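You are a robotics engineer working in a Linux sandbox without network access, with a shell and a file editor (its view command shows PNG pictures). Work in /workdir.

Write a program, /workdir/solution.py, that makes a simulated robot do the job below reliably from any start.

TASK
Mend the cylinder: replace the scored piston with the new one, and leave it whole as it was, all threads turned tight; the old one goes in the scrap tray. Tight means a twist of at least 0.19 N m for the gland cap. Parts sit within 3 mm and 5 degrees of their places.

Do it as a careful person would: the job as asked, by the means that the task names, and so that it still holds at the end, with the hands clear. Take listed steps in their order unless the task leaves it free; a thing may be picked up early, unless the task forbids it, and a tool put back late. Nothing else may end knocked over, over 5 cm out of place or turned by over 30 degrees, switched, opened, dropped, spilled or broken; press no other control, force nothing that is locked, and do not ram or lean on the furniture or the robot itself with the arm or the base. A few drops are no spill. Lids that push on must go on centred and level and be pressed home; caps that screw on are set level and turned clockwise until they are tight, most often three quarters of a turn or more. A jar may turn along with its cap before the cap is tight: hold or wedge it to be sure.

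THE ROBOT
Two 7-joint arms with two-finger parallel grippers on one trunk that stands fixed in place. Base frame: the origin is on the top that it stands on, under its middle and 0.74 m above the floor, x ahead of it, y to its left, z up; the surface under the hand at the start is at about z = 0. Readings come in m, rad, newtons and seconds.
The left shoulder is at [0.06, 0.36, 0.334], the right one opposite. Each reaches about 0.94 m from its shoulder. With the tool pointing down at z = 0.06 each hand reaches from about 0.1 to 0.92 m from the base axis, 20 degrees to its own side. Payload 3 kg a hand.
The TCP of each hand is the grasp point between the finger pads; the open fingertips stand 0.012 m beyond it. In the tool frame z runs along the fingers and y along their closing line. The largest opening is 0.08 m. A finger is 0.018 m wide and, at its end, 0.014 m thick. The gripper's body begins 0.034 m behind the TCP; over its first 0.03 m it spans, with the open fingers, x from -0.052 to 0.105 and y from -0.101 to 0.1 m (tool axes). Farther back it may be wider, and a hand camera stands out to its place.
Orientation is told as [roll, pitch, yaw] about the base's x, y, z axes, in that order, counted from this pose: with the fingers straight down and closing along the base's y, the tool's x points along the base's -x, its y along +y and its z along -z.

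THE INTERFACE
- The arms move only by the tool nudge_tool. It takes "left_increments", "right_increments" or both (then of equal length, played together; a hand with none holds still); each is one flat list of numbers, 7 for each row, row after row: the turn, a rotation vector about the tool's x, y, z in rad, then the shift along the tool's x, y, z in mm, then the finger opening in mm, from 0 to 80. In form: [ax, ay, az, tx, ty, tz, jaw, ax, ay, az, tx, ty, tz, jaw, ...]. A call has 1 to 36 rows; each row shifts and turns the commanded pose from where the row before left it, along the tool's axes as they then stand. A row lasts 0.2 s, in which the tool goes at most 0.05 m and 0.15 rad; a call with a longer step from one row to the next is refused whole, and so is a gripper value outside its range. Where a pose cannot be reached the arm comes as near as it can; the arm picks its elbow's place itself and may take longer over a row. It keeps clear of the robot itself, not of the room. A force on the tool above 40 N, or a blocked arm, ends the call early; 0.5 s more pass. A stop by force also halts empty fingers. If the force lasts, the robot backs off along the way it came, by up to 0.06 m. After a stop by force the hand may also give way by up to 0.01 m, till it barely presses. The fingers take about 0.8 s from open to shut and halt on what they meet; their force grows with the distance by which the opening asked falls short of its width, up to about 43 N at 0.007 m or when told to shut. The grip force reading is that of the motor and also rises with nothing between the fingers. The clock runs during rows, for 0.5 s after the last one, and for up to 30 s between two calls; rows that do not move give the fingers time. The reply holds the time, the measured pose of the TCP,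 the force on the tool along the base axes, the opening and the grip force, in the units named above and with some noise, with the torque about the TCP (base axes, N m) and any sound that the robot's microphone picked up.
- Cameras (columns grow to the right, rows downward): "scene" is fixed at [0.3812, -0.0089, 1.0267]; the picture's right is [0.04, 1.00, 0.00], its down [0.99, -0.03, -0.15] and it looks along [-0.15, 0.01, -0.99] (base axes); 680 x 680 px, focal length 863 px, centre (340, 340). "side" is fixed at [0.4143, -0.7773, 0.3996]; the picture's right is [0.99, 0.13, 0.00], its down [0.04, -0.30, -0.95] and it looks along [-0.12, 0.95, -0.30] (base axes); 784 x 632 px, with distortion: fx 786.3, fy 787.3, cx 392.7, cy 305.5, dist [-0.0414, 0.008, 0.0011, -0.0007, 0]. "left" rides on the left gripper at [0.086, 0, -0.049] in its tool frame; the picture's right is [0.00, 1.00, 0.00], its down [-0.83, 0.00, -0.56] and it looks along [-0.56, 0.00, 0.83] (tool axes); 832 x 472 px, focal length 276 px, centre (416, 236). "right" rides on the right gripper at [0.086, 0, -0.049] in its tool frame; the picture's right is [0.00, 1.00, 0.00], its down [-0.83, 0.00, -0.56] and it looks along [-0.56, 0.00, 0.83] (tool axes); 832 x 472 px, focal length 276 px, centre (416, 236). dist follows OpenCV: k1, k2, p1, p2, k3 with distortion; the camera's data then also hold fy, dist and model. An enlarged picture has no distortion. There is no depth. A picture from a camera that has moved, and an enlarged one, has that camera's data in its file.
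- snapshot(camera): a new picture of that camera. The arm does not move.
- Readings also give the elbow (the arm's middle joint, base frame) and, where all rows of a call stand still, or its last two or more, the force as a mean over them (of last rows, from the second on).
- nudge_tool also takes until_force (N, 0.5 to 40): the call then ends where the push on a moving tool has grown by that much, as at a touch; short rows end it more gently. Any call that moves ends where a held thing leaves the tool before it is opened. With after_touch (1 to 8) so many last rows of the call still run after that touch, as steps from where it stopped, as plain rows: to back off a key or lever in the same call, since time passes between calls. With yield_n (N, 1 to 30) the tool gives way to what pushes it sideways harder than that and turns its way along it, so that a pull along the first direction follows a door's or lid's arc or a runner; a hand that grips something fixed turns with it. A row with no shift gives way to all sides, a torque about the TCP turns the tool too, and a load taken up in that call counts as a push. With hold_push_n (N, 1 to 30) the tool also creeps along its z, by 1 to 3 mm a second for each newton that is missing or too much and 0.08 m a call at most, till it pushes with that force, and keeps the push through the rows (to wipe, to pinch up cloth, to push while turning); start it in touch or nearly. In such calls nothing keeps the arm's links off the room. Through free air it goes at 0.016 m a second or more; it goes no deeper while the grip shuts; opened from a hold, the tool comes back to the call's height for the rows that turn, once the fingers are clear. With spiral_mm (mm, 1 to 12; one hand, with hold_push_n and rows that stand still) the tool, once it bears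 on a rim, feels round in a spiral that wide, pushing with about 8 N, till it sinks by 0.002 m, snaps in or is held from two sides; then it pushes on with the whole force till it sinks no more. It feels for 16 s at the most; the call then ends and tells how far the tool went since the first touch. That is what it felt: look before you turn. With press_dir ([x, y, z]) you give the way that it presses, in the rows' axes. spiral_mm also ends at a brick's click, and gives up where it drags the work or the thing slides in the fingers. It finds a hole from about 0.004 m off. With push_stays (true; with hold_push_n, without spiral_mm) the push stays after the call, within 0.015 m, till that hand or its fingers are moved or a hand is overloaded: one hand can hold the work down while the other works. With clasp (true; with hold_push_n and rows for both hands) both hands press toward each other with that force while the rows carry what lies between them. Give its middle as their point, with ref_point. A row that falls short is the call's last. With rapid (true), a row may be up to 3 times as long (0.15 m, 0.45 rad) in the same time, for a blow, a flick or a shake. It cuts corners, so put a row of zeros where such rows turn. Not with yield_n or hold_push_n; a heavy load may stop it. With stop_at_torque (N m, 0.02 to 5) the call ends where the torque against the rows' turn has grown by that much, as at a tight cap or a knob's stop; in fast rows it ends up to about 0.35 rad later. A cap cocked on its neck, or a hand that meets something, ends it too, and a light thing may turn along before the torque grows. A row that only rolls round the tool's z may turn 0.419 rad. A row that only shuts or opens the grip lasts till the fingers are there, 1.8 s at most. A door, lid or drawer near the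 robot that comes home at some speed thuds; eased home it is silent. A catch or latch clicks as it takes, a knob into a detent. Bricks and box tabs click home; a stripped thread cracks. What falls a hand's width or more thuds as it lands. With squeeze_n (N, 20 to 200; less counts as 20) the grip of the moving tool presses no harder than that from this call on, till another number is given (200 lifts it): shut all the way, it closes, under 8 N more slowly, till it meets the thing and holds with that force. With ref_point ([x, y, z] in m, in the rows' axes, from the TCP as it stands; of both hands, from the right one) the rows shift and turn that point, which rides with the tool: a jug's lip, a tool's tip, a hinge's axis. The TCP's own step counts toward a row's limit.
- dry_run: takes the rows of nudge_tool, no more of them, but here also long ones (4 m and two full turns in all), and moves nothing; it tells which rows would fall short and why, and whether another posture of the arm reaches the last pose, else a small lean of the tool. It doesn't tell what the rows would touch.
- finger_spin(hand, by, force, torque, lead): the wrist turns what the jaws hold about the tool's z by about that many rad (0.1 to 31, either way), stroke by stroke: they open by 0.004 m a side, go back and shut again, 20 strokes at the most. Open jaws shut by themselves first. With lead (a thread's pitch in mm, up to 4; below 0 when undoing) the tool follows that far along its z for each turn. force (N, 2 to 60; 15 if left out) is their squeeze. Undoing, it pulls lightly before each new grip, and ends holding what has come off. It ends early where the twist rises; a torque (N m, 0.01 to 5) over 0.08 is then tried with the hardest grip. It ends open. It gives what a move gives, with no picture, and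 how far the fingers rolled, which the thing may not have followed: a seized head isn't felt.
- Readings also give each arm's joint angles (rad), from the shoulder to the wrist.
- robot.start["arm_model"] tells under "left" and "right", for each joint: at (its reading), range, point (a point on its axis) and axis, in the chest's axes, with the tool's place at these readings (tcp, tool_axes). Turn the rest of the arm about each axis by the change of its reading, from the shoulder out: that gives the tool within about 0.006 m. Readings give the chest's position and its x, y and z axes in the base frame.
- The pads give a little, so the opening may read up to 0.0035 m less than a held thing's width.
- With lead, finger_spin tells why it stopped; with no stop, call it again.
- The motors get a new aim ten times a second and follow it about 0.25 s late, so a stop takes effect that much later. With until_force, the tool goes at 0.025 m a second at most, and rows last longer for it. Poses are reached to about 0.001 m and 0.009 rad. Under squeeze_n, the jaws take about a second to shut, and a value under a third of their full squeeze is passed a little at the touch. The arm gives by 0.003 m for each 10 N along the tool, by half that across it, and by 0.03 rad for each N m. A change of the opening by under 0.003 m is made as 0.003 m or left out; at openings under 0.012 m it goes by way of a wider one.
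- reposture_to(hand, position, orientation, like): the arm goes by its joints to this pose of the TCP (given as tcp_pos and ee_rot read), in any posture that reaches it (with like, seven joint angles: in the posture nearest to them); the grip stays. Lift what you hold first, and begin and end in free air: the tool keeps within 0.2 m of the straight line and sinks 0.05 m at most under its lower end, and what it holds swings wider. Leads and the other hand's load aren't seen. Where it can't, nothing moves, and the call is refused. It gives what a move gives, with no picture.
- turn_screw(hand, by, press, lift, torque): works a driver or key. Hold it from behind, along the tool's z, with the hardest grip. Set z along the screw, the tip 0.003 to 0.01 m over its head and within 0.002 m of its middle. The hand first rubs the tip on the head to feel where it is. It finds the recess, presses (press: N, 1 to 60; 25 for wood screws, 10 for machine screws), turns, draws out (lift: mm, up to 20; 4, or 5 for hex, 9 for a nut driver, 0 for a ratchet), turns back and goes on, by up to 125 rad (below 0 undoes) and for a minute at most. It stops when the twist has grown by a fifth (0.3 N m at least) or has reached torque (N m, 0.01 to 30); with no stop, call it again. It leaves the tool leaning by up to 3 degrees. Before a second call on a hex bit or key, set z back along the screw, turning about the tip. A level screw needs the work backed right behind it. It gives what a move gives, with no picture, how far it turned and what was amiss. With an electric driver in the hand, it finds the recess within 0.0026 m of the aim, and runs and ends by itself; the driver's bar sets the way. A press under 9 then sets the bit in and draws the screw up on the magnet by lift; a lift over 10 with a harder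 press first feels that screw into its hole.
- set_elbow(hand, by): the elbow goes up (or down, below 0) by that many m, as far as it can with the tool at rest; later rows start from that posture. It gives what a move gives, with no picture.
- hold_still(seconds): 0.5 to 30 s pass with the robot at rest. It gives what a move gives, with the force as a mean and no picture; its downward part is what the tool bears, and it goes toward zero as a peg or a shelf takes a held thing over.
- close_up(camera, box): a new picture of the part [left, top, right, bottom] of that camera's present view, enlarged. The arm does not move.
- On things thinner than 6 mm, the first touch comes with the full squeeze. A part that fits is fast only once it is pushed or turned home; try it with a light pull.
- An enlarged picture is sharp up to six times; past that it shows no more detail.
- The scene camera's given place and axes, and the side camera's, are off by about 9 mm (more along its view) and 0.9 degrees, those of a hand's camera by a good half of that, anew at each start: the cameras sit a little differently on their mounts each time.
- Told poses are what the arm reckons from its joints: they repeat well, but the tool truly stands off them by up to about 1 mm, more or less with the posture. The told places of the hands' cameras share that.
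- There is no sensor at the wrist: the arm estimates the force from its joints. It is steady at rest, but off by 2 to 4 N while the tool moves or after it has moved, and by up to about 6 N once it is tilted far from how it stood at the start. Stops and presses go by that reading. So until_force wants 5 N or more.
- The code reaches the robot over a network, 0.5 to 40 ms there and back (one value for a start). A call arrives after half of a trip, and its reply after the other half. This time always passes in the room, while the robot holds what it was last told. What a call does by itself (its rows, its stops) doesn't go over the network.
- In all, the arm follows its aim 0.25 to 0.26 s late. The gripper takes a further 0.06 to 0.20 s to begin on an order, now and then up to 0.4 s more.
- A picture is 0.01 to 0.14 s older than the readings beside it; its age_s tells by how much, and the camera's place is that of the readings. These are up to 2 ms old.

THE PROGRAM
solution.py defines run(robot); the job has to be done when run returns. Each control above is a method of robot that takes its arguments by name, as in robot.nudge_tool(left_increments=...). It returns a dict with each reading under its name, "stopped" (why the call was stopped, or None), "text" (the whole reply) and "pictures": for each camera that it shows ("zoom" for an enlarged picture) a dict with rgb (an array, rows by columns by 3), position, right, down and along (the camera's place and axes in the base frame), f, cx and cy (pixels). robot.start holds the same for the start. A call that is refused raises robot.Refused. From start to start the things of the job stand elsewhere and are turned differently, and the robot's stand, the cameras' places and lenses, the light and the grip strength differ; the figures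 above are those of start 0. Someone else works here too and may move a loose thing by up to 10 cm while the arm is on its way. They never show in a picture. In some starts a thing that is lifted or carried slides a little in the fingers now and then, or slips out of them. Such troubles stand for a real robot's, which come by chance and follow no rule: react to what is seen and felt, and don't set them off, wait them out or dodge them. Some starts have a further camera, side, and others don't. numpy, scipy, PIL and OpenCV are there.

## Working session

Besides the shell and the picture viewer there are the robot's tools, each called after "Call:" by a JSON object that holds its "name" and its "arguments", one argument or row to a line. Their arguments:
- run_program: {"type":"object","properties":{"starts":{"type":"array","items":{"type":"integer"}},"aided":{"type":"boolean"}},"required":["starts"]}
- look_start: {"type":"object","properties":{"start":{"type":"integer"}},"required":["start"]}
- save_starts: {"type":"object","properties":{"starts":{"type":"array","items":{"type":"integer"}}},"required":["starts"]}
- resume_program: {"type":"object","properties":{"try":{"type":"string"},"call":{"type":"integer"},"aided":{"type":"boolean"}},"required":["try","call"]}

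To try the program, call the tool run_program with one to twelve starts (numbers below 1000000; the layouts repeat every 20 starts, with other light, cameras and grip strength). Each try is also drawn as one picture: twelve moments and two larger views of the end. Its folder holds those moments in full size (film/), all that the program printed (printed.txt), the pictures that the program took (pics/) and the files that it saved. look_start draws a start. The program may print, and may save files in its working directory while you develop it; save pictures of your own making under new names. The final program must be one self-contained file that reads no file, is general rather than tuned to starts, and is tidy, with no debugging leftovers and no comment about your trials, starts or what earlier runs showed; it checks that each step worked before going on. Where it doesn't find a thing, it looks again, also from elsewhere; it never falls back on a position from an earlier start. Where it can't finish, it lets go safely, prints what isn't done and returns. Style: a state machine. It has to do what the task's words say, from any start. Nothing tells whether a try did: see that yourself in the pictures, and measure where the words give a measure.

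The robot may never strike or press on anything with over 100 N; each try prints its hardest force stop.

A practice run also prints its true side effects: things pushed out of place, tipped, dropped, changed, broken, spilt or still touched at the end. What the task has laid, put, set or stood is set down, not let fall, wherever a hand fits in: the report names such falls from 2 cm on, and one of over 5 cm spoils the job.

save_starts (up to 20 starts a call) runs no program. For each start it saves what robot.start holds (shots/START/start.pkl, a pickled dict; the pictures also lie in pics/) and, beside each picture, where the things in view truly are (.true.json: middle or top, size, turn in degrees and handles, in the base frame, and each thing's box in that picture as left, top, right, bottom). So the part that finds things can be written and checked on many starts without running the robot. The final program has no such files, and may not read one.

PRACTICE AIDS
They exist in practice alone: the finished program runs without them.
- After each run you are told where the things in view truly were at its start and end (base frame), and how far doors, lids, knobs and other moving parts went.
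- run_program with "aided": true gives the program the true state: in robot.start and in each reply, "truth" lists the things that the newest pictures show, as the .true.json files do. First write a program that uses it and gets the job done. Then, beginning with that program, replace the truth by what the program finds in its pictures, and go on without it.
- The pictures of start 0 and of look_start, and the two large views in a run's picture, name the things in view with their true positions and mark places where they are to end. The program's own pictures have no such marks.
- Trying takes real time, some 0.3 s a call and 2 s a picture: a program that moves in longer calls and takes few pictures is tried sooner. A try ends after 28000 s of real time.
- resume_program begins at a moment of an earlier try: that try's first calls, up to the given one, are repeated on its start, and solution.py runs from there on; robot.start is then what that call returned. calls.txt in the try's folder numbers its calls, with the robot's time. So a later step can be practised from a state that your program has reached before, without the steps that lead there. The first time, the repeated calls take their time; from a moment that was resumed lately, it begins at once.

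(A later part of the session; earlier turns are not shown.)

```bash
cd /workdir && ls dev && wc -l dev/p*.py && cat dev/p1_head.py dev/p2_motion.py dev/p3_room.py
```

```text
cal.pkl
chroma.py
dbg.py
e1.py
e2.py
e3.py
e4.py
e5.py
e6.py
e7.py
e8.py
lib0.py
lib1.py
lib2.py
mock.py
mont.py
p1_head.py
p2_motion.py
p3_room.py
p4_sight.py
p5_parts.py
p6_things.py
p7_job.py
t1.py
t2.py
t3.py
t4.py
t5.py
t6.py
vm.py
vt.py
   51 dev/p1_head.py
  172 dev/p2_motion.py
   40 dev/p3_room.py
   94 dev/p4_sight.py
  108 dev/p5_parts.py
  105 dev/p6_things.py
  507 dev/p7_job.py
 1077 total
"""Replace the scored piston of a clamped cylinder, with the left arm and its hand camera.

The job is a state machine (class Job). After every step, and after anything that goes wrong, it
looks the table over and picks the next step from what it sees. Lengths are in m and angles in rad.
"""
from dataclasses import dataclass, field, replace
from enum import Enum, auto

import cv2
import numpy as np
from scipy.optimize import least_squares, minimize
from scipy.spatial.transform import Rotation

UP = np.array([0.0, 0.0, 1.0])


class Trouble(Exception):
    """A step did not work."""


def at(point, z):
    """The point straight above or below `point` at height z."""
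    return np.array([point[0], point[1], z])


def apart(first, second):
    """The level distance between points."""
    return np.linalg.norm((first - second)[..., :2], axis=-1)


def unit(vector):
    return vector / max(np.linalg.norm(vector), 1e-12)


def heading(angle):
    return np.array([np.cos(angle), np.sin(angle), 0.0])


def across(axis):
    """Two unit vectors at right angles to an axis and to each other."""
    first = unit(np.cross(axis, [1.0, 0, 0] if abs(axis[0]) < 0.8 else [0, 1.0, 0]))
    return first, np.cross(axis, first)


def turn(vector):
    """The matrix of a rotation vector."""
    return Rotation.from_rotvec(vector).as_matrix()


def wrap(angle):
    return (angle + np.pi) % (2 * np.pi) - np.pi


# ---------------------------------------------------------------- the arms

FINGERS_DOWN = np.diag([-1.0, 1.0, -1.0])
ROW_SHIFT, ROW_TURN, ROW_ROLL, CALL_ROWS = 0.04, 0.14, 0.4, 36
WIDE_OPEN = 0.08


@dataclass
class Pose:
    """A TCP pose: a yaw that counts whole turns, then a lean of the wrist (its direction times its angle)."""
    pos: np.ndarray
    yaw: float = 0.0
    lean: np.ndarray = field(default_factory=lambda: np.zeros(2))

    @classmethod
    def pitched(cls, pos, yaw, pitch):
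        """A pose that leans about the fingers' closing line; above 0 the camera is on the upper side."""
        return cls(np.array(pos, float), yaw, pitch * heading(yaw)[:2])

    @classmethod
    def from_axes(cls, pos, axes, near_yaw):
        back = -axes[:, 2]
        lean = unit(back[:2]) * np.arctan2(np.hypot(*back[:2]), back[2])
        level = turn([lean[1], -lean[0], 0]) @ axes @ FINGERS_DOWN
        return cls(np.array(pos, float), near_yaw + wrap(np.arctan2(level[1, 0], level[0, 0]) - near_yaw), lean)

    @property
    def axes(self):
        return turn([-self.lean[1], self.lean[0], 0]) @ turn(self.yaw * UP) @ FINGERS_DOWN

    @property
    def pitch(self):
        return self.lean @ heading(self.yaw)[:2]

    def height(self, z):
        return replace(self, pos=at(self.pos, z))

    def shifted(self, shift):
        return replace(self, pos=self.pos + shift)

    def toward(self, other, part):
        return Pose(self.pos + part * (other.pos - self.pos), self.yaw + part * (other.yaw - self.yaw),
                    self.lean + part * (other.lean - self.lean))

    def gap(self, other):
        """The distance and (at most) the angle to another pose."""
        return (np.linalg.norm(other.pos - self.pos),
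                abs(other.yaw - self.yaw) + np.linalg.norm(other.lean - self.lean))


def rows_between(start, goal, jaw, shift=ROW_SHIFT, angle=ROW_TURN):
    """The rows of nudge_tool that lead straight from one pose to another."""
    distance, turning = start.gap(goal)
    count = int(np.ceil(max(distance / shift, turning / angle) - 1e-9))
    poses = [start] + [start.toward(goal, (i + 1) / count) for i in range(count)]
    return [[*Rotation.from_matrix(a.axes.T @ b.axes).as_rotvec(), *(a.axes.T @ (b.pos - a.pos) * 1000), jaw * 1000]
            for a, b in zip(poses, poses[1:])]


class Hand:
    """One arm. Moves are queued with to, roll, open, shut and wait, and played by go."""

    def __init__(self, robot, side):
        self.robot, self.side, self.readings = robot, side, robot.start
        model = robot.start["arm_model"][side]
        self.shoulder = np.array(robot.start["chest position"]) + model["point"][0]
        self.wrist_sign = np.sign(model["axis"][6][2])
        self.wrist_range = np.sort(self.wrist_sign * np.array(model["range"][6]))
        self.queue, self.aim, self.jaw = [], self.pose, WIDE_OPEN

    def read(self, name):
        return self.readings[f"{self.side}_{name}"]

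    def bearing(self, pos):
        return np.arctan2(pos[1] - self.shoulder[1], pos[0] - self.shoulder[0])

    @property
    def wrist(self):
        return self.wrist_sign * self.read("joint angles")[6]

    @property
    def pose(self):
        """The measured pose."""
        pos, axes = self.read("tcp_pos"), Rotation.from_euler("xyz", self.read("ee_rot")).as_matrix() @ FINGERS_DOWN
        return Pose.from_axes(pos, axes, self.bearing(pos) + self.wrist)

    def yaw_range(self, pos=None):
        """The yaws that the last joint allows: here by its reading, elsewhere by the arm's bearing."""
        return (self.aim.yaw - self.wrist if pos is None else self.bearing(pos)) + self.wrist_range + [0.33, -0.3]

    def grips(self, width):
        return self.jaw == 0 and abs(self.read("opening") - width) < 0.004

    def to(self, *goals, shift=ROW_SHIFT):
        for goal in goals:
            self.queue += rows_between(self.aim, goal, self.jaw, shift)
            self.aim = goal
        return self

    def roll(self, yaw, rise=0.0, angle=ROW_ROLL):
        """Turn about the upright tool's z alone; `rise` follows a thread."""
        goal = replace(self.aim.shifted(rise * UP), yaw=yaw)
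        self.queue += rows_between(self.aim, goal, self.jaw, angle=angle)
        self.aim = goal
        return self

    def open(self, width):
        changed, self.jaw = width != self.jaw, width
        return self.wait(int(changed))

    def shut(self):
        return self.open(0.0)

    def wait(self, rows=1):
        self.queue += [[0] * 6 + [self.jaw * 1000]] * rows
        return self

    def increments(self, rows):
        return {f"{self.side}_increments": [round(float(number), 6) for row in rows for number in row]}

    def play(self, **options):
        """Play the queue; returns why it was stopped, if it was."""
        rows, self.queue = self.queue, []
        for first in range(0, len(rows), CALL_ROWS):
            self.readings = self.robot.nudge_tool(**self.increments(rows[first:first + CALL_ROWS]), **options)
            if self.readings["stopped"]:
                return self.readings["stopped"]
        return None

    def check_arrival(self, stopped):
        distance, angle = self.pose.gap(self.aim)
        if stopped or distance > 0.006 or angle > 0.08:
            raise Trouble(stopped or "the arm fell short")

    def go(self, free=True, **options):
        """Play the queue to its end. In free air the readings also correct the reckoned aim."""
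        self.check_arrival(self.play(**options))
        if free:
            self.aim = replace(self.aim.toward(self.pose, 0.15), pos=self.aim.toward(self.pose, 0.35).pos)

    def feel(self, pos, force=7.0):
        """Go slowly and straight toward a point; returns whether something was touched on the way."""
        start, way = self.aim, unit(pos - self.aim.pos)
        stopped = self.to(replace(start, pos=pos), shift=0.005).play(until_force=force)
        if stopped and "as much as was asked" in stopped:
            self.aim = start.shifted(way * ((self.pose.pos - start.pos) @ way))
            return True
        self.check_arrival(stopped)
        return False

    def spiral(self, radius):
        """Press down and feel round for the hole."""
        down = [float(x) for x in self.aim.axes.T @ -UP]
        self.wait(9).play(hold_push_n=10, spiral_mm=radius * 1000, press_dir=down)
        self.aim = self.pose

    def screw(self, yaw, rise, angle, torque):
        """Roll till the twist has grown by `torque`; returns whether it has."""
        stopped = self.roll(yaw, rise, angle).play(stop_at_torque=torque)
        if stopped and "torque grew" in stopped:
            self.aim = self.pose
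            return True
        self.check_arrival(stopped)
        return False

    def reaches(self, *poses):
        """Whether the arm can go through these poses, clear of the robot itself."""
        rows = [row for start, goal in zip((self.aim,) + poses, poses)
                for row in rows_between(start, goal, self.jaw, shift=0.15, angle=0.6)]
        return "every row is in reach" in self.robot.dry_run(**self.increments(rows))["text"]


# ---------------------------------------------------------------- room for the hand

def hand_boxes(jaw):
    """The fingers, the gripper's body, the camera and the wrist, as corner pairs in the tool frame."""
    half = jaw / 2 + 0.02
    return np.array([[[-0.009, -half, -0.034], [0.009, half, 0.012]],
                     [[-0.052, -0.103, -0.11], [0.035, 0.103, -0.034]],
                     [[0.03, -0.035, -0.11], [0.106, 0.035, -0.034]],
                     [[-0.07, -0.07, -0.17], [0.07, 0.07, -0.11]],
                     [[-0.11, -0.11, -0.3], [0.11, 0.11, -0.17]]])


def lowest_points(pose):
    """How high each of the hand's boxes is above the table."""
    return pose.pos[2] + (hand_boxes(WIDE_OPEN) * pose.axes[2]).min(axis=1).sum(axis=1)


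def clearance(pose, jaw, obstacles):
    """The least distance from the hand to the obstacle points; below 0 if one is inside it."""
    boxes = hand_boxes(jaw)
    local = ((obstacles - pose.pos) @ pose.axes)[:, None, :]
    outside = np.maximum(boxes[:, 0] - local, local - boxes[:, 1])
    return (np.linalg.norm(np.maximum(outside, 0), axis=2) + np.minimum(outside.max(axis=2), 0)).min()


def tube_points(foot, axis, radius, low, high, spacing=0.012):
    """Points all round a cylinder."""
    first, second = across(axis)
    angles = np.linspace(0, 2 * np.pi, max(8, int(2 * np.pi * radius / spacing)), endpoint=False)
    ring = radius * (np.outer(np.cos(angles), first) + np.outer(np.sin(angles), second))
    heights = np.linspace(low, high, 1 + int(np.ceil((high - low) / spacing)))
    return (foot + ring[None] + heights[:, None, None] * axis).reshape(-1, 3)


def sheet_points(corner, first, second, spacing=0.015):
    """Points all over a parallelogram."""
    a, b = (np.linspace(0, 1, 2 + int(np.linalg.norm(edge) / spacing)) for edge in (first, second))
    return (corner + a[:, None, None] * first + b[None, :, None] * second).reshape(-1, 3)
```

```bash
cd /workdir && cat dev/p4_sight.py dev/p5_parts.py
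```

```text
# ---------------------------------------------------------------- pictures

MAT, BRASS, RED, BLUE, PALE, DARK = np.eye(6, dtype=np.float32)


def ramp(values, low, high):
    return np.clip((values - low) / (high - low), 0, 1)


def log_colours(rgb):
    """Redness and blueness against green, and brightness, all as logarithms."""
    red, green, blue = cv2.split(np.log(cv2.GaussianBlur(rgb.astype(np.float32), (0, 0), 0.8) + 6))
    return np.dstack([red - green, blue - green, green])


def sort_colours(rgb, mat):
    """How much each pixel belongs to each colour. The mat's own colour stands for the light."""
    redness, blueness, brightness = cv2.split(log_colours(rgb) - mat)
    green = 1 - ramp(np.hypot(redness, blueness), 0.09, 0.17)
    red = ramp(redness, 0.6, 0.9)
    brass = ramp(-blueness, 0.14, 0.32) * (1 - red)
    blue = ramp(blueness - redness, 0.12, 0.32)
    plain = np.clip(1 - green - red - brass - blue, 0, 1)
    shade = np.median(brightness[green > 0.5]) if green.mean() > 0.05 else 0.0
    light = ramp(brightness - shade, -0.25, 0.05)
    return np.dstack([green, brass, red, blue, plain * light, plain * (1 - light)]).astype(np.float32)


class View:
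    """A picture sorted into colours, with the place of its camera."""

    def __init__(self, picture, mat, mount):
        self.colours = sort_colours(picture["rgb"], mat)
        self.focus, self.centre = picture["f"], np.array([picture["cx"], picture["cy"]]) - 0.5
        self.told_eye = np.array(picture["position"])
        self.told_axes = np.column_stack([unit(np.array(picture[key])) for key in ("right", "down", "along")])
        self.eye, self.axes = self.mounted(mount)

    def mounted(self, mount):
        """The camera's place and axes, if it sits off its told place by this shift and turn."""
        return self.told_eye + self.told_axes @ mount[:3], self.told_axes @ turn(mount[3:])

    def project(self, points):
        local = (points - self.eye) @ self.axes
        return self.centre + self.focus * local[..., :2] / np.maximum(local[..., 2:], 0.01)

    def on_level(self, pixels, z):
        """The points at height z that these pixels show."""
        flat_rays = (np.asarray(pixels, float) - self.centre) / self.focus
        rays = flat_rays @ self.axes[:, :2].T + self.axes[:, 2]
        return self.eye + rays * (z - self.eye[2]) / np.minimum(rays[..., 2:], -0.05)

    def outlines(self, colour, least):
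        """The outlines of the patches of a colour that have at least so many pixels, largest first."""
        mask = np.uint8(self.colours @ colour > 0.5)
        outlines = cv2.findContours(mask, cv2.RETR_EXTERNAL, cv2.CHAIN_APPROX_NONE)[0]
        return sorted((o[:, 0] for o in outlines if cv2.contourArea(o) >= least), key=cv2.contourArea, reverse=True)

    def blobs(self, colour, radius):
        """The middles of blobs of a colour and about this radius on the table, clearest first."""
        share, size = self.colours @ colour, radius * self.focus / self.eye[2]
        response = cv2.GaussianBlur(share, (0, 0), 0.5 * size) - cv2.GaussianBlur(share, (0, 0), 1.4 * size)
        peaks = (response == cv2.dilate(response, np.ones((int(size) | 1,) * 2))) & (response > 0.12)
        return np.argwhere(peaks)[np.argsort(-response[peaks]), ::-1]

    def share(self, colour, points):
        """The share of these points that show a colour; those outside the picture do not."""
        pixels = np.float32(self.project(points))[None]
        return cv2.remap(self.colours @ colour, pixels, None, cv2.INTER_LINEAR).mean()


class Camera:
    """A hand's camera, with what has been learnt of its light and its mount."""

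    def __init__(self, robot, name):
        self.robot, self.name = robot, name
        self.mat, self.mount = None, np.zeros(6)

    def look(self):
        picture = self.robot.snapshot(camera=self.name)["pictures"][self.name]
        if self.mat is None:
            upper_half = picture["rgb"][:len(picture["rgb"]) // 2]
            self.mat = np.median(log_colours(upper_half), axis=(0, 1))
        return View(picture, self.mat, self.mount)

    def zoom(self, view, point, radius):
        """An enlarged picture of what lies round a point in the present view."""
        size = np.array(view.colours.shape[1::-1])
        half = int(np.clip(radius * view.focus / np.linalg.norm(point - view.eye), 40, size[1] / 2))
        middle = np.clip(view.project(point), half, size - half).astype(int)
        box = [int(edge) for edge in (*(middle - half), *(middle + half))]
        return View(self.robot.close_up(camera=self.name, box=box)["pictures"]["zoom"], self.mat, self.mount)


# ---------------------------------------------------------------- matching round parts to a picture
# A profile lists (radius, height, colour of the surface that leads there) from a part's foot up, in mm.

ANY = np.zeros(6, np.float32)
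CAP_BODY = ((0, 0, ANY), (26.9, 0, BRASS), (26.9, 22, BRASS), (10, 25, BRASS), (8, 28, DARK))
CAP_ALONE = CAP_BODY + ((0, 28, ANY),)
CAP_ON_ROD = CAP_BODY + ((7.2, 28, ANY), (7.2, 45, ANY), (0, 46, ANY))
OLD_TIP = ((7, 70, ANY), (7, 83.5, ANY), (7.2, 83.5, RED), (7.2, 93, RED), (5.7, 94.3, RED), (0, 94.3, RED))
OLD_PISTON = ((0, 0, ANY), (18, 0, DARK), (18, 22, DARK), (7, 22, DARK), (7, 70, DARK)) + OLD_TIP[1:]
NEW_PISTON = ((0, 0, ANY), (18, 0, PALE), (18, 4.7, ANY), (18, 8.7, BLUE), (18, 12.2, ANY), (18, 18.4, BRASS),
              (18, 20.5, ANY), (17, 21.7, PALE), (7, 21.7, PALE), (7, 92.5, ANY), (5.5, 94.3, ANY), (0, 94.3, PALE))
CIRCLE = np.exp(2j * np.pi * np.arange(32) / 32)


@dataclass
class Place:
    """Where a round part is: the middle of its foot, its axis, and how well a picture bears that out."""
    foot: np.ndarray
    axis: np.ndarray = field(default_factory=UP.copy)
    score: float = 0.0

    @property
    def lying(self):
        return bool(abs(self.axis[2]) < 0.7)

    def point(self, height):
        return self.foot + height * self.axis


def paint(view, profile, place):
    """Paint a part as the view would show it: surface n as n, the margin round it as n + len(profile)."""
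    radii, heights = np.array([knot[:2] for knot in profile]).T / 1000
    first, second = across(place.axis)
    circle = np.outer(CIRCLE.real, first) + np.outer(CIRCLE.imag, second)
    rings = view.project(place.point(heights[:, None, None]) + radii[:, None, None] * circle)
    margin = int(np.clip(0.0025 * view.focus / np.linalg.norm(place.foot - view.eye), 2, 30))
    size = view.colours.shape[1::-1]
    low = np.clip(rings.min(axis=(0, 1)) - margin - 1, 0, np.subtract(size, 1)).astype(int)
    high = np.clip(rings.max(axis=(0, 1)) + margin + 2, low + 1, size).astype(int)
    labels = np.zeros((high - low)[::-1], np.uint8)
    rings = np.int32(np.round((rings - low) * 16))
    eye_height = (view.eye - place.foot) @ place.axis
    far_first = sorted(range(1, len(profile)), reverse=True,
                       key=lambda n: (abs(heights[n - 1:n + 1].mean() - eye_height), radii[n - 1:n + 1].max()))
    hulls = {n: cv2.convexHull(rings[n - 1:n + 1].reshape(-1, 2)) for n in far_first}
    for n in far_first:
        cv2.polylines(labels, [hulls[n]], True, n + len(profile), 2 * margin, shift=4)
    for n in far_first:
        cv2.fillConvexPoly(labels, hulls[n], n, shift=4)
    return labels, (slice(low[1], high[1]), slice(low[0], high[0]))


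def match(view, profile, place):
    """From 0 to 1: how far the part's surfaces show their colours, and the margins round them do not."""
    labels, window = paint(view, profile, place)
    colours = np.array([knot[2] for knot in profile])
    wanted = np.vstack([colours, (1 - colours) * colours.any(axis=1, keepdims=True)])
    painted = labels > 0
    labels = labels[painted]
    agreement = np.einsum("ij,ij->i", view.colours[window][painted], wanted[labels])
    counts = np.bincount(labels, minlength=len(wanted)) * wanted.any(axis=1)
    weights = np.sqrt(counts)
    return weights @ (np.bincount(labels, agreement, len(wanted)) / np.maximum(counts, 1)) / max(weights.sum(), 20)


def fit(view, profile, guess, shifts, turns=(), pivot=0.0):
    """The best match near a guess. The part may move along `shifts` and turn about `turns`, at height `pivot`."""
    def moved(amounts):
        axis = turn(amounts[len(shifts):] @ np.reshape(turns, (-1, 3))) @ guess.axis
        return Place(guess.point(pivot) + amounts[:len(shifts)] @ np.array(shifts) - pivot * axis, axis)

    best = np.zeros(len(shifts) + len(turns))
    for step in (1.0, -0.3):
        simplex = np.vstack([best, best + step * np.eye(len(best))])
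        result = minimize(lambda amounts: -match(view, profile, moved(amounts)), best, method="Nelder-Mead",
                          options=dict(initial_simplex=simplex, xatol=0.02, fatol=1.0, maxfev=50 * len(best)))
        best = result.x
    return replace(moved(best), score=-result.fun)


def sideways(step=0.004):
    """Shifts for a part whose height is known."""
    return step * np.eye(3)[:2]


def anyways(view, point):
    """Shifts for a part that may be anywhere: across the line of sight, and along it."""
    sight = point - view.eye
    return np.vstack([0.02 * np.linalg.norm(sight) * np.array(across(unit(sight))), 0.04 * sight])


def calibrate(sightings, height):
    """The camera's mount and the place of a fixed point of known height, from (view, point as seen) pairs."""
    def misses(unknown):
        mount, point = unknown[:6], at(unknown[6:], height)
        rows = [mount[:3] / 0.007, mount[3:] / 0.01]
        for view, seen in sightings:
            eye, axes = view.mounted(mount)
            sight = (seen - view.eye) @ view.axes
            miss = (point - eye) @ axes - sight
            along = miss @ unit(sight)
            rows += [(miss - along * unit(sight)) / 0.0004, [along / (0.025 * np.linalg.norm(sight))]]
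        return np.concatenate(rows)

    result = least_squares(misses, np.r_[np.zeros(6), sightings[-1][1][:2]], x_scale=0.001)
    return result.x[:6], at(result.x[6:], height), np.abs(result.fun[6:]).max()
```

```bash
cd /workdir && cat dev/p6_things.py dev/dbg.py
```

```text
# ---------------------------------------------------------------- the things on the table

@dataclass
class Tray:
    middle: np.ndarray
    along: np.ndarray
    LENGTH, WIDTH, HEIGHT, FLOOR = 0.16, 0.12, 0.035, 0.004

    @classmethod
    def find(cls, view):
        for outline in view.outlines(RED, 1000):
            points = view.on_level(outline, 0.6 * cls.HEIGHT)[:, :2]
            middle, size, angle = cv2.minAreaRect(np.float32(points * 1000))
            if -0.015 < max(size) / 1000 - cls.LENGTH < 0.05 and -0.015 < min(size) / 1000 - cls.WIDTH < 0.05:
                return cls(at(middle, 0) / 1000, heading(np.radians(angle + 90 * (size[1] > size[0]))))
        return None

    def point(self, along, across_it):
        return self.middle + along * self.along + across_it * np.cross(UP, self.along)

    def loaded(self, view):
        """Whether something dark is in it."""
        inside = [at(self.point(a, b), 0.015) for a in np.linspace(-0.06, 0.06, 40) for b in np.linspace(-0.04, 0.04, 27)]
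        return view.share(DARK, np.array(inside)) > 0.02

    def points(self):
        corners = [self.point(a * self.LENGTH / 2, b * self.WIDTH / 2) for a, b in ((1, 1), (-1, 1), (-1, -1), (1, -1))]
        return np.vstack([sheet_points(corners[i], corners[i - 1] - corners[i], self.HEIGHT * UP) for i in range(4)])


@dataclass
class Leaflet:
    """The tent of instructions, known by the foot of the page that faces the robot."""
    foot: np.ndarray
    behind: np.ndarray
    reach: float
    WIDTH, HEIGHT, RUN = 0.42, 0.265, 0.13

    @classmethod
    def find(cls, view):
        points = view.on_level(np.vstack(view.outlines(PALE, 2000) + [np.zeros((0, 2))]), 0)
        points = points[(points[:, 0] > 0.3) & (points[:, 0] < 0.61) & (np.abs(points[:, 1]) < 0.55)]
        edge = points[:0]
        for angle in np.radians(np.arange(-45, 46)):
            depths = points @ heading(angle)
            counts, limits = np.histogram(depths, np.arange(-0.2, 1, 0.002))
            on_line = np.abs(depths - limits[np.convolve(counts, np.ones(3), "same").argmax()] - 0.001) < 0.003
            if on_line.sum() > len(edge):
                edge, behind = points[on_line], heading(angle)
        if len(edge) < 50:
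            return None
        along = np.cross(UP, behind)
        low, high = np.percentile(edge @ along, [1, 99])
        foot = behind * np.mean(edge @ behind) + along * (low + high) / 2
        return cls(foot, behind, max(cls.WIDTH - (high - low) / 2, (high - low) / 2))

    def hides(self, points):
        return (points - self.foot) @ self.behind > 0

    def points(self):
        half = self.reach * np.cross(UP, self.behind)
        return sheet_points(self.foot - half, 2 * half, self.RUN * self.behind + self.HEIGHT * UP)


@dataclass(frozen=True, eq=False)
class Part:
    """A loose round part."""
    name: str
    profile: tuple
    colour: np.ndarray
    radius: float   # of its thick end
    length: float
    width: float    # where it is gripped
    grip: float     # the height of that above its foot
    droop: float    # of its axis when it lies on its side
    MIDDLE = 0.013  # the height of the thick end's middle

    def points(self, place):
        return np.vstack([tube_points(place.foot, place.axis, self.radius, 0, 2 * self.MIDDLE),
                          tube_points(place.foot, place.axis, 0.007, 0, self.length)])

    def rests(self):
        """The ways it can rest on the table, as its axis and the height of its thick end's middle."""
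        lying = [(heading(angle) * np.cos(self.droop) - UP * np.sin(self.droop), self.radius)
                 for angle in np.arange(16) * np.pi / 8]
        return [(UP, self.MIDDLE)] + lying + [(-UP, self.length - self.MIDDLE)] * (self.droop == 0)


CAP = Part("gland cap", CAP_ALONE, BRASS, 0.027, 0.028, 0.054, 0.015, 0.0)
OLD = Part("scored piston", OLD_PISTON, DARK, 0.018, 0.094, 0.014, 0.077, 0.15)
NEW = Part("new piston", NEW_PISTON, PALE + BRASS + BLUE, 0.018, 0.094, 0.014, 0.077, 0.15)


def fit_resting(view, part, guess):
    """Match a part that rests as in the guess, but may be shifted or, if it lies, turned."""
    return fit(view, part.profile, guess, sideways(), [0.15 * UP] * guess.lying, part.MIDDLE)


def best_resting(view, part, rests, pixels):
    """Matches for a part with its thick end near one of these pixels, best first."""
    guesses = [Place(view.on_level(pixel, z) - part.MIDDLE * axis, axis) for pixel in pixels for axis, z in rests]
    guesses.sort(key=lambda guess: -match(view, part.profile, guess))
    return sorted((fit_resting(view, part, guess) for guess in guesses[:4]), key=lambda place: -place.score)


import pickle
np.set_printoptions(precision=4, suppress=True, linewidth=200)
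class Spy:
    """development wrapper: logs calls to log.txt, keeps pictures and truth"""
    def __init__(s, robot):
        s.r, s.start, s.Refused, s.n, s.seen, s.pics = robot, robot.start, robot.Refused, 0, {}, 0
        s.last = dict(robot.start); s.f = open("log.txt", "w"); s.tag = ""
    def log(s, *a): print(*a, file=s.f, flush=True)
    def truth(s, name):
        return s.seen[name][3]
    def watch(s, r):
        p = np.array(s.last["left_tcp_pos"]); R = Rotation.from_euler("xyz", s.last["left_ee_rot"]).as_matrix() @ FINGERS_DOWN
        for t in r.get("truth", []):
            if "centre" not in t: continue
            w = np.array(t["centre"]); rel = R.T @ (w - p); o = s.seen.get(t["name"])
            if o is not None and ((np.linalg.norm(w - o[0]) > 0.003 and np.linalg.norm(rel - o[1]) > 0.003) or abs(t["tilt"] - o[2]) > 2):
                s.log("   !!!", t["name"], "world", o[0], "->", w, "rel", o[1].round(3), "->", rel.round(3), "tilt", t["tilt"], "yaw", t["yaw"])
            s.seen[t["name"]] = (w, rel, t["tilt"], t)
    def __getattr__(s, name):
        fn = getattr(s.r, name)
        def call(**kw):
            r = fn(**kw); s.n += 1; s.last.update(r)
            h = kw.get("hand") or ("right" if "right_increments" in kw and "left_increments" not in kw else "left")
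            o = {k: (np.round(v, 2).tolist() if isinstance(v, list) else v) for k, v in kw.items() if "incr" not in k}
            if name in ("snapshot", "close_up"):
                cam = list(r["pictures"].values())[0]
                pickle.dump(dict(cam=cam, pos=s.last["left_tcp_pos"], rot=s.last["left_ee_rot"], opening=s.last["left_opening"], truth=r.get("truth"), tag=s.tag), open(f"v{s.n:03d}_{s.tag}.pkl", "wb"))
                s.log(s.n, name, o)
            elif "t" in r:
                extra = [l for l in r["text"].split("\n") if not l.startswith(("left", "right", "chest", "t:", "stopped"))]
                s.log(s.n, h[0], name.replace("nudge_tool", ""), o or "", "t", r["t"], r[h+"_tcp_pos"], r[h+"_ee_rot"], "F", r[h+"_wrist_force"], "Tz", r[h+"_torque"][2], "op", r[h+"_opening"], r[h+"_gripper_force"], "q7", r[h+"_joint angles"][6],
                      (r["stopped"] or "").replace("the force on the tool changed by as much as was asked; the commanded pose now lies on the row's line, as far along as the tool got", "TOUCH"), extra or "")
            else: s.log(s.n, name, r["text"][:150])
            s.watch(r)
            return r
        return call
```

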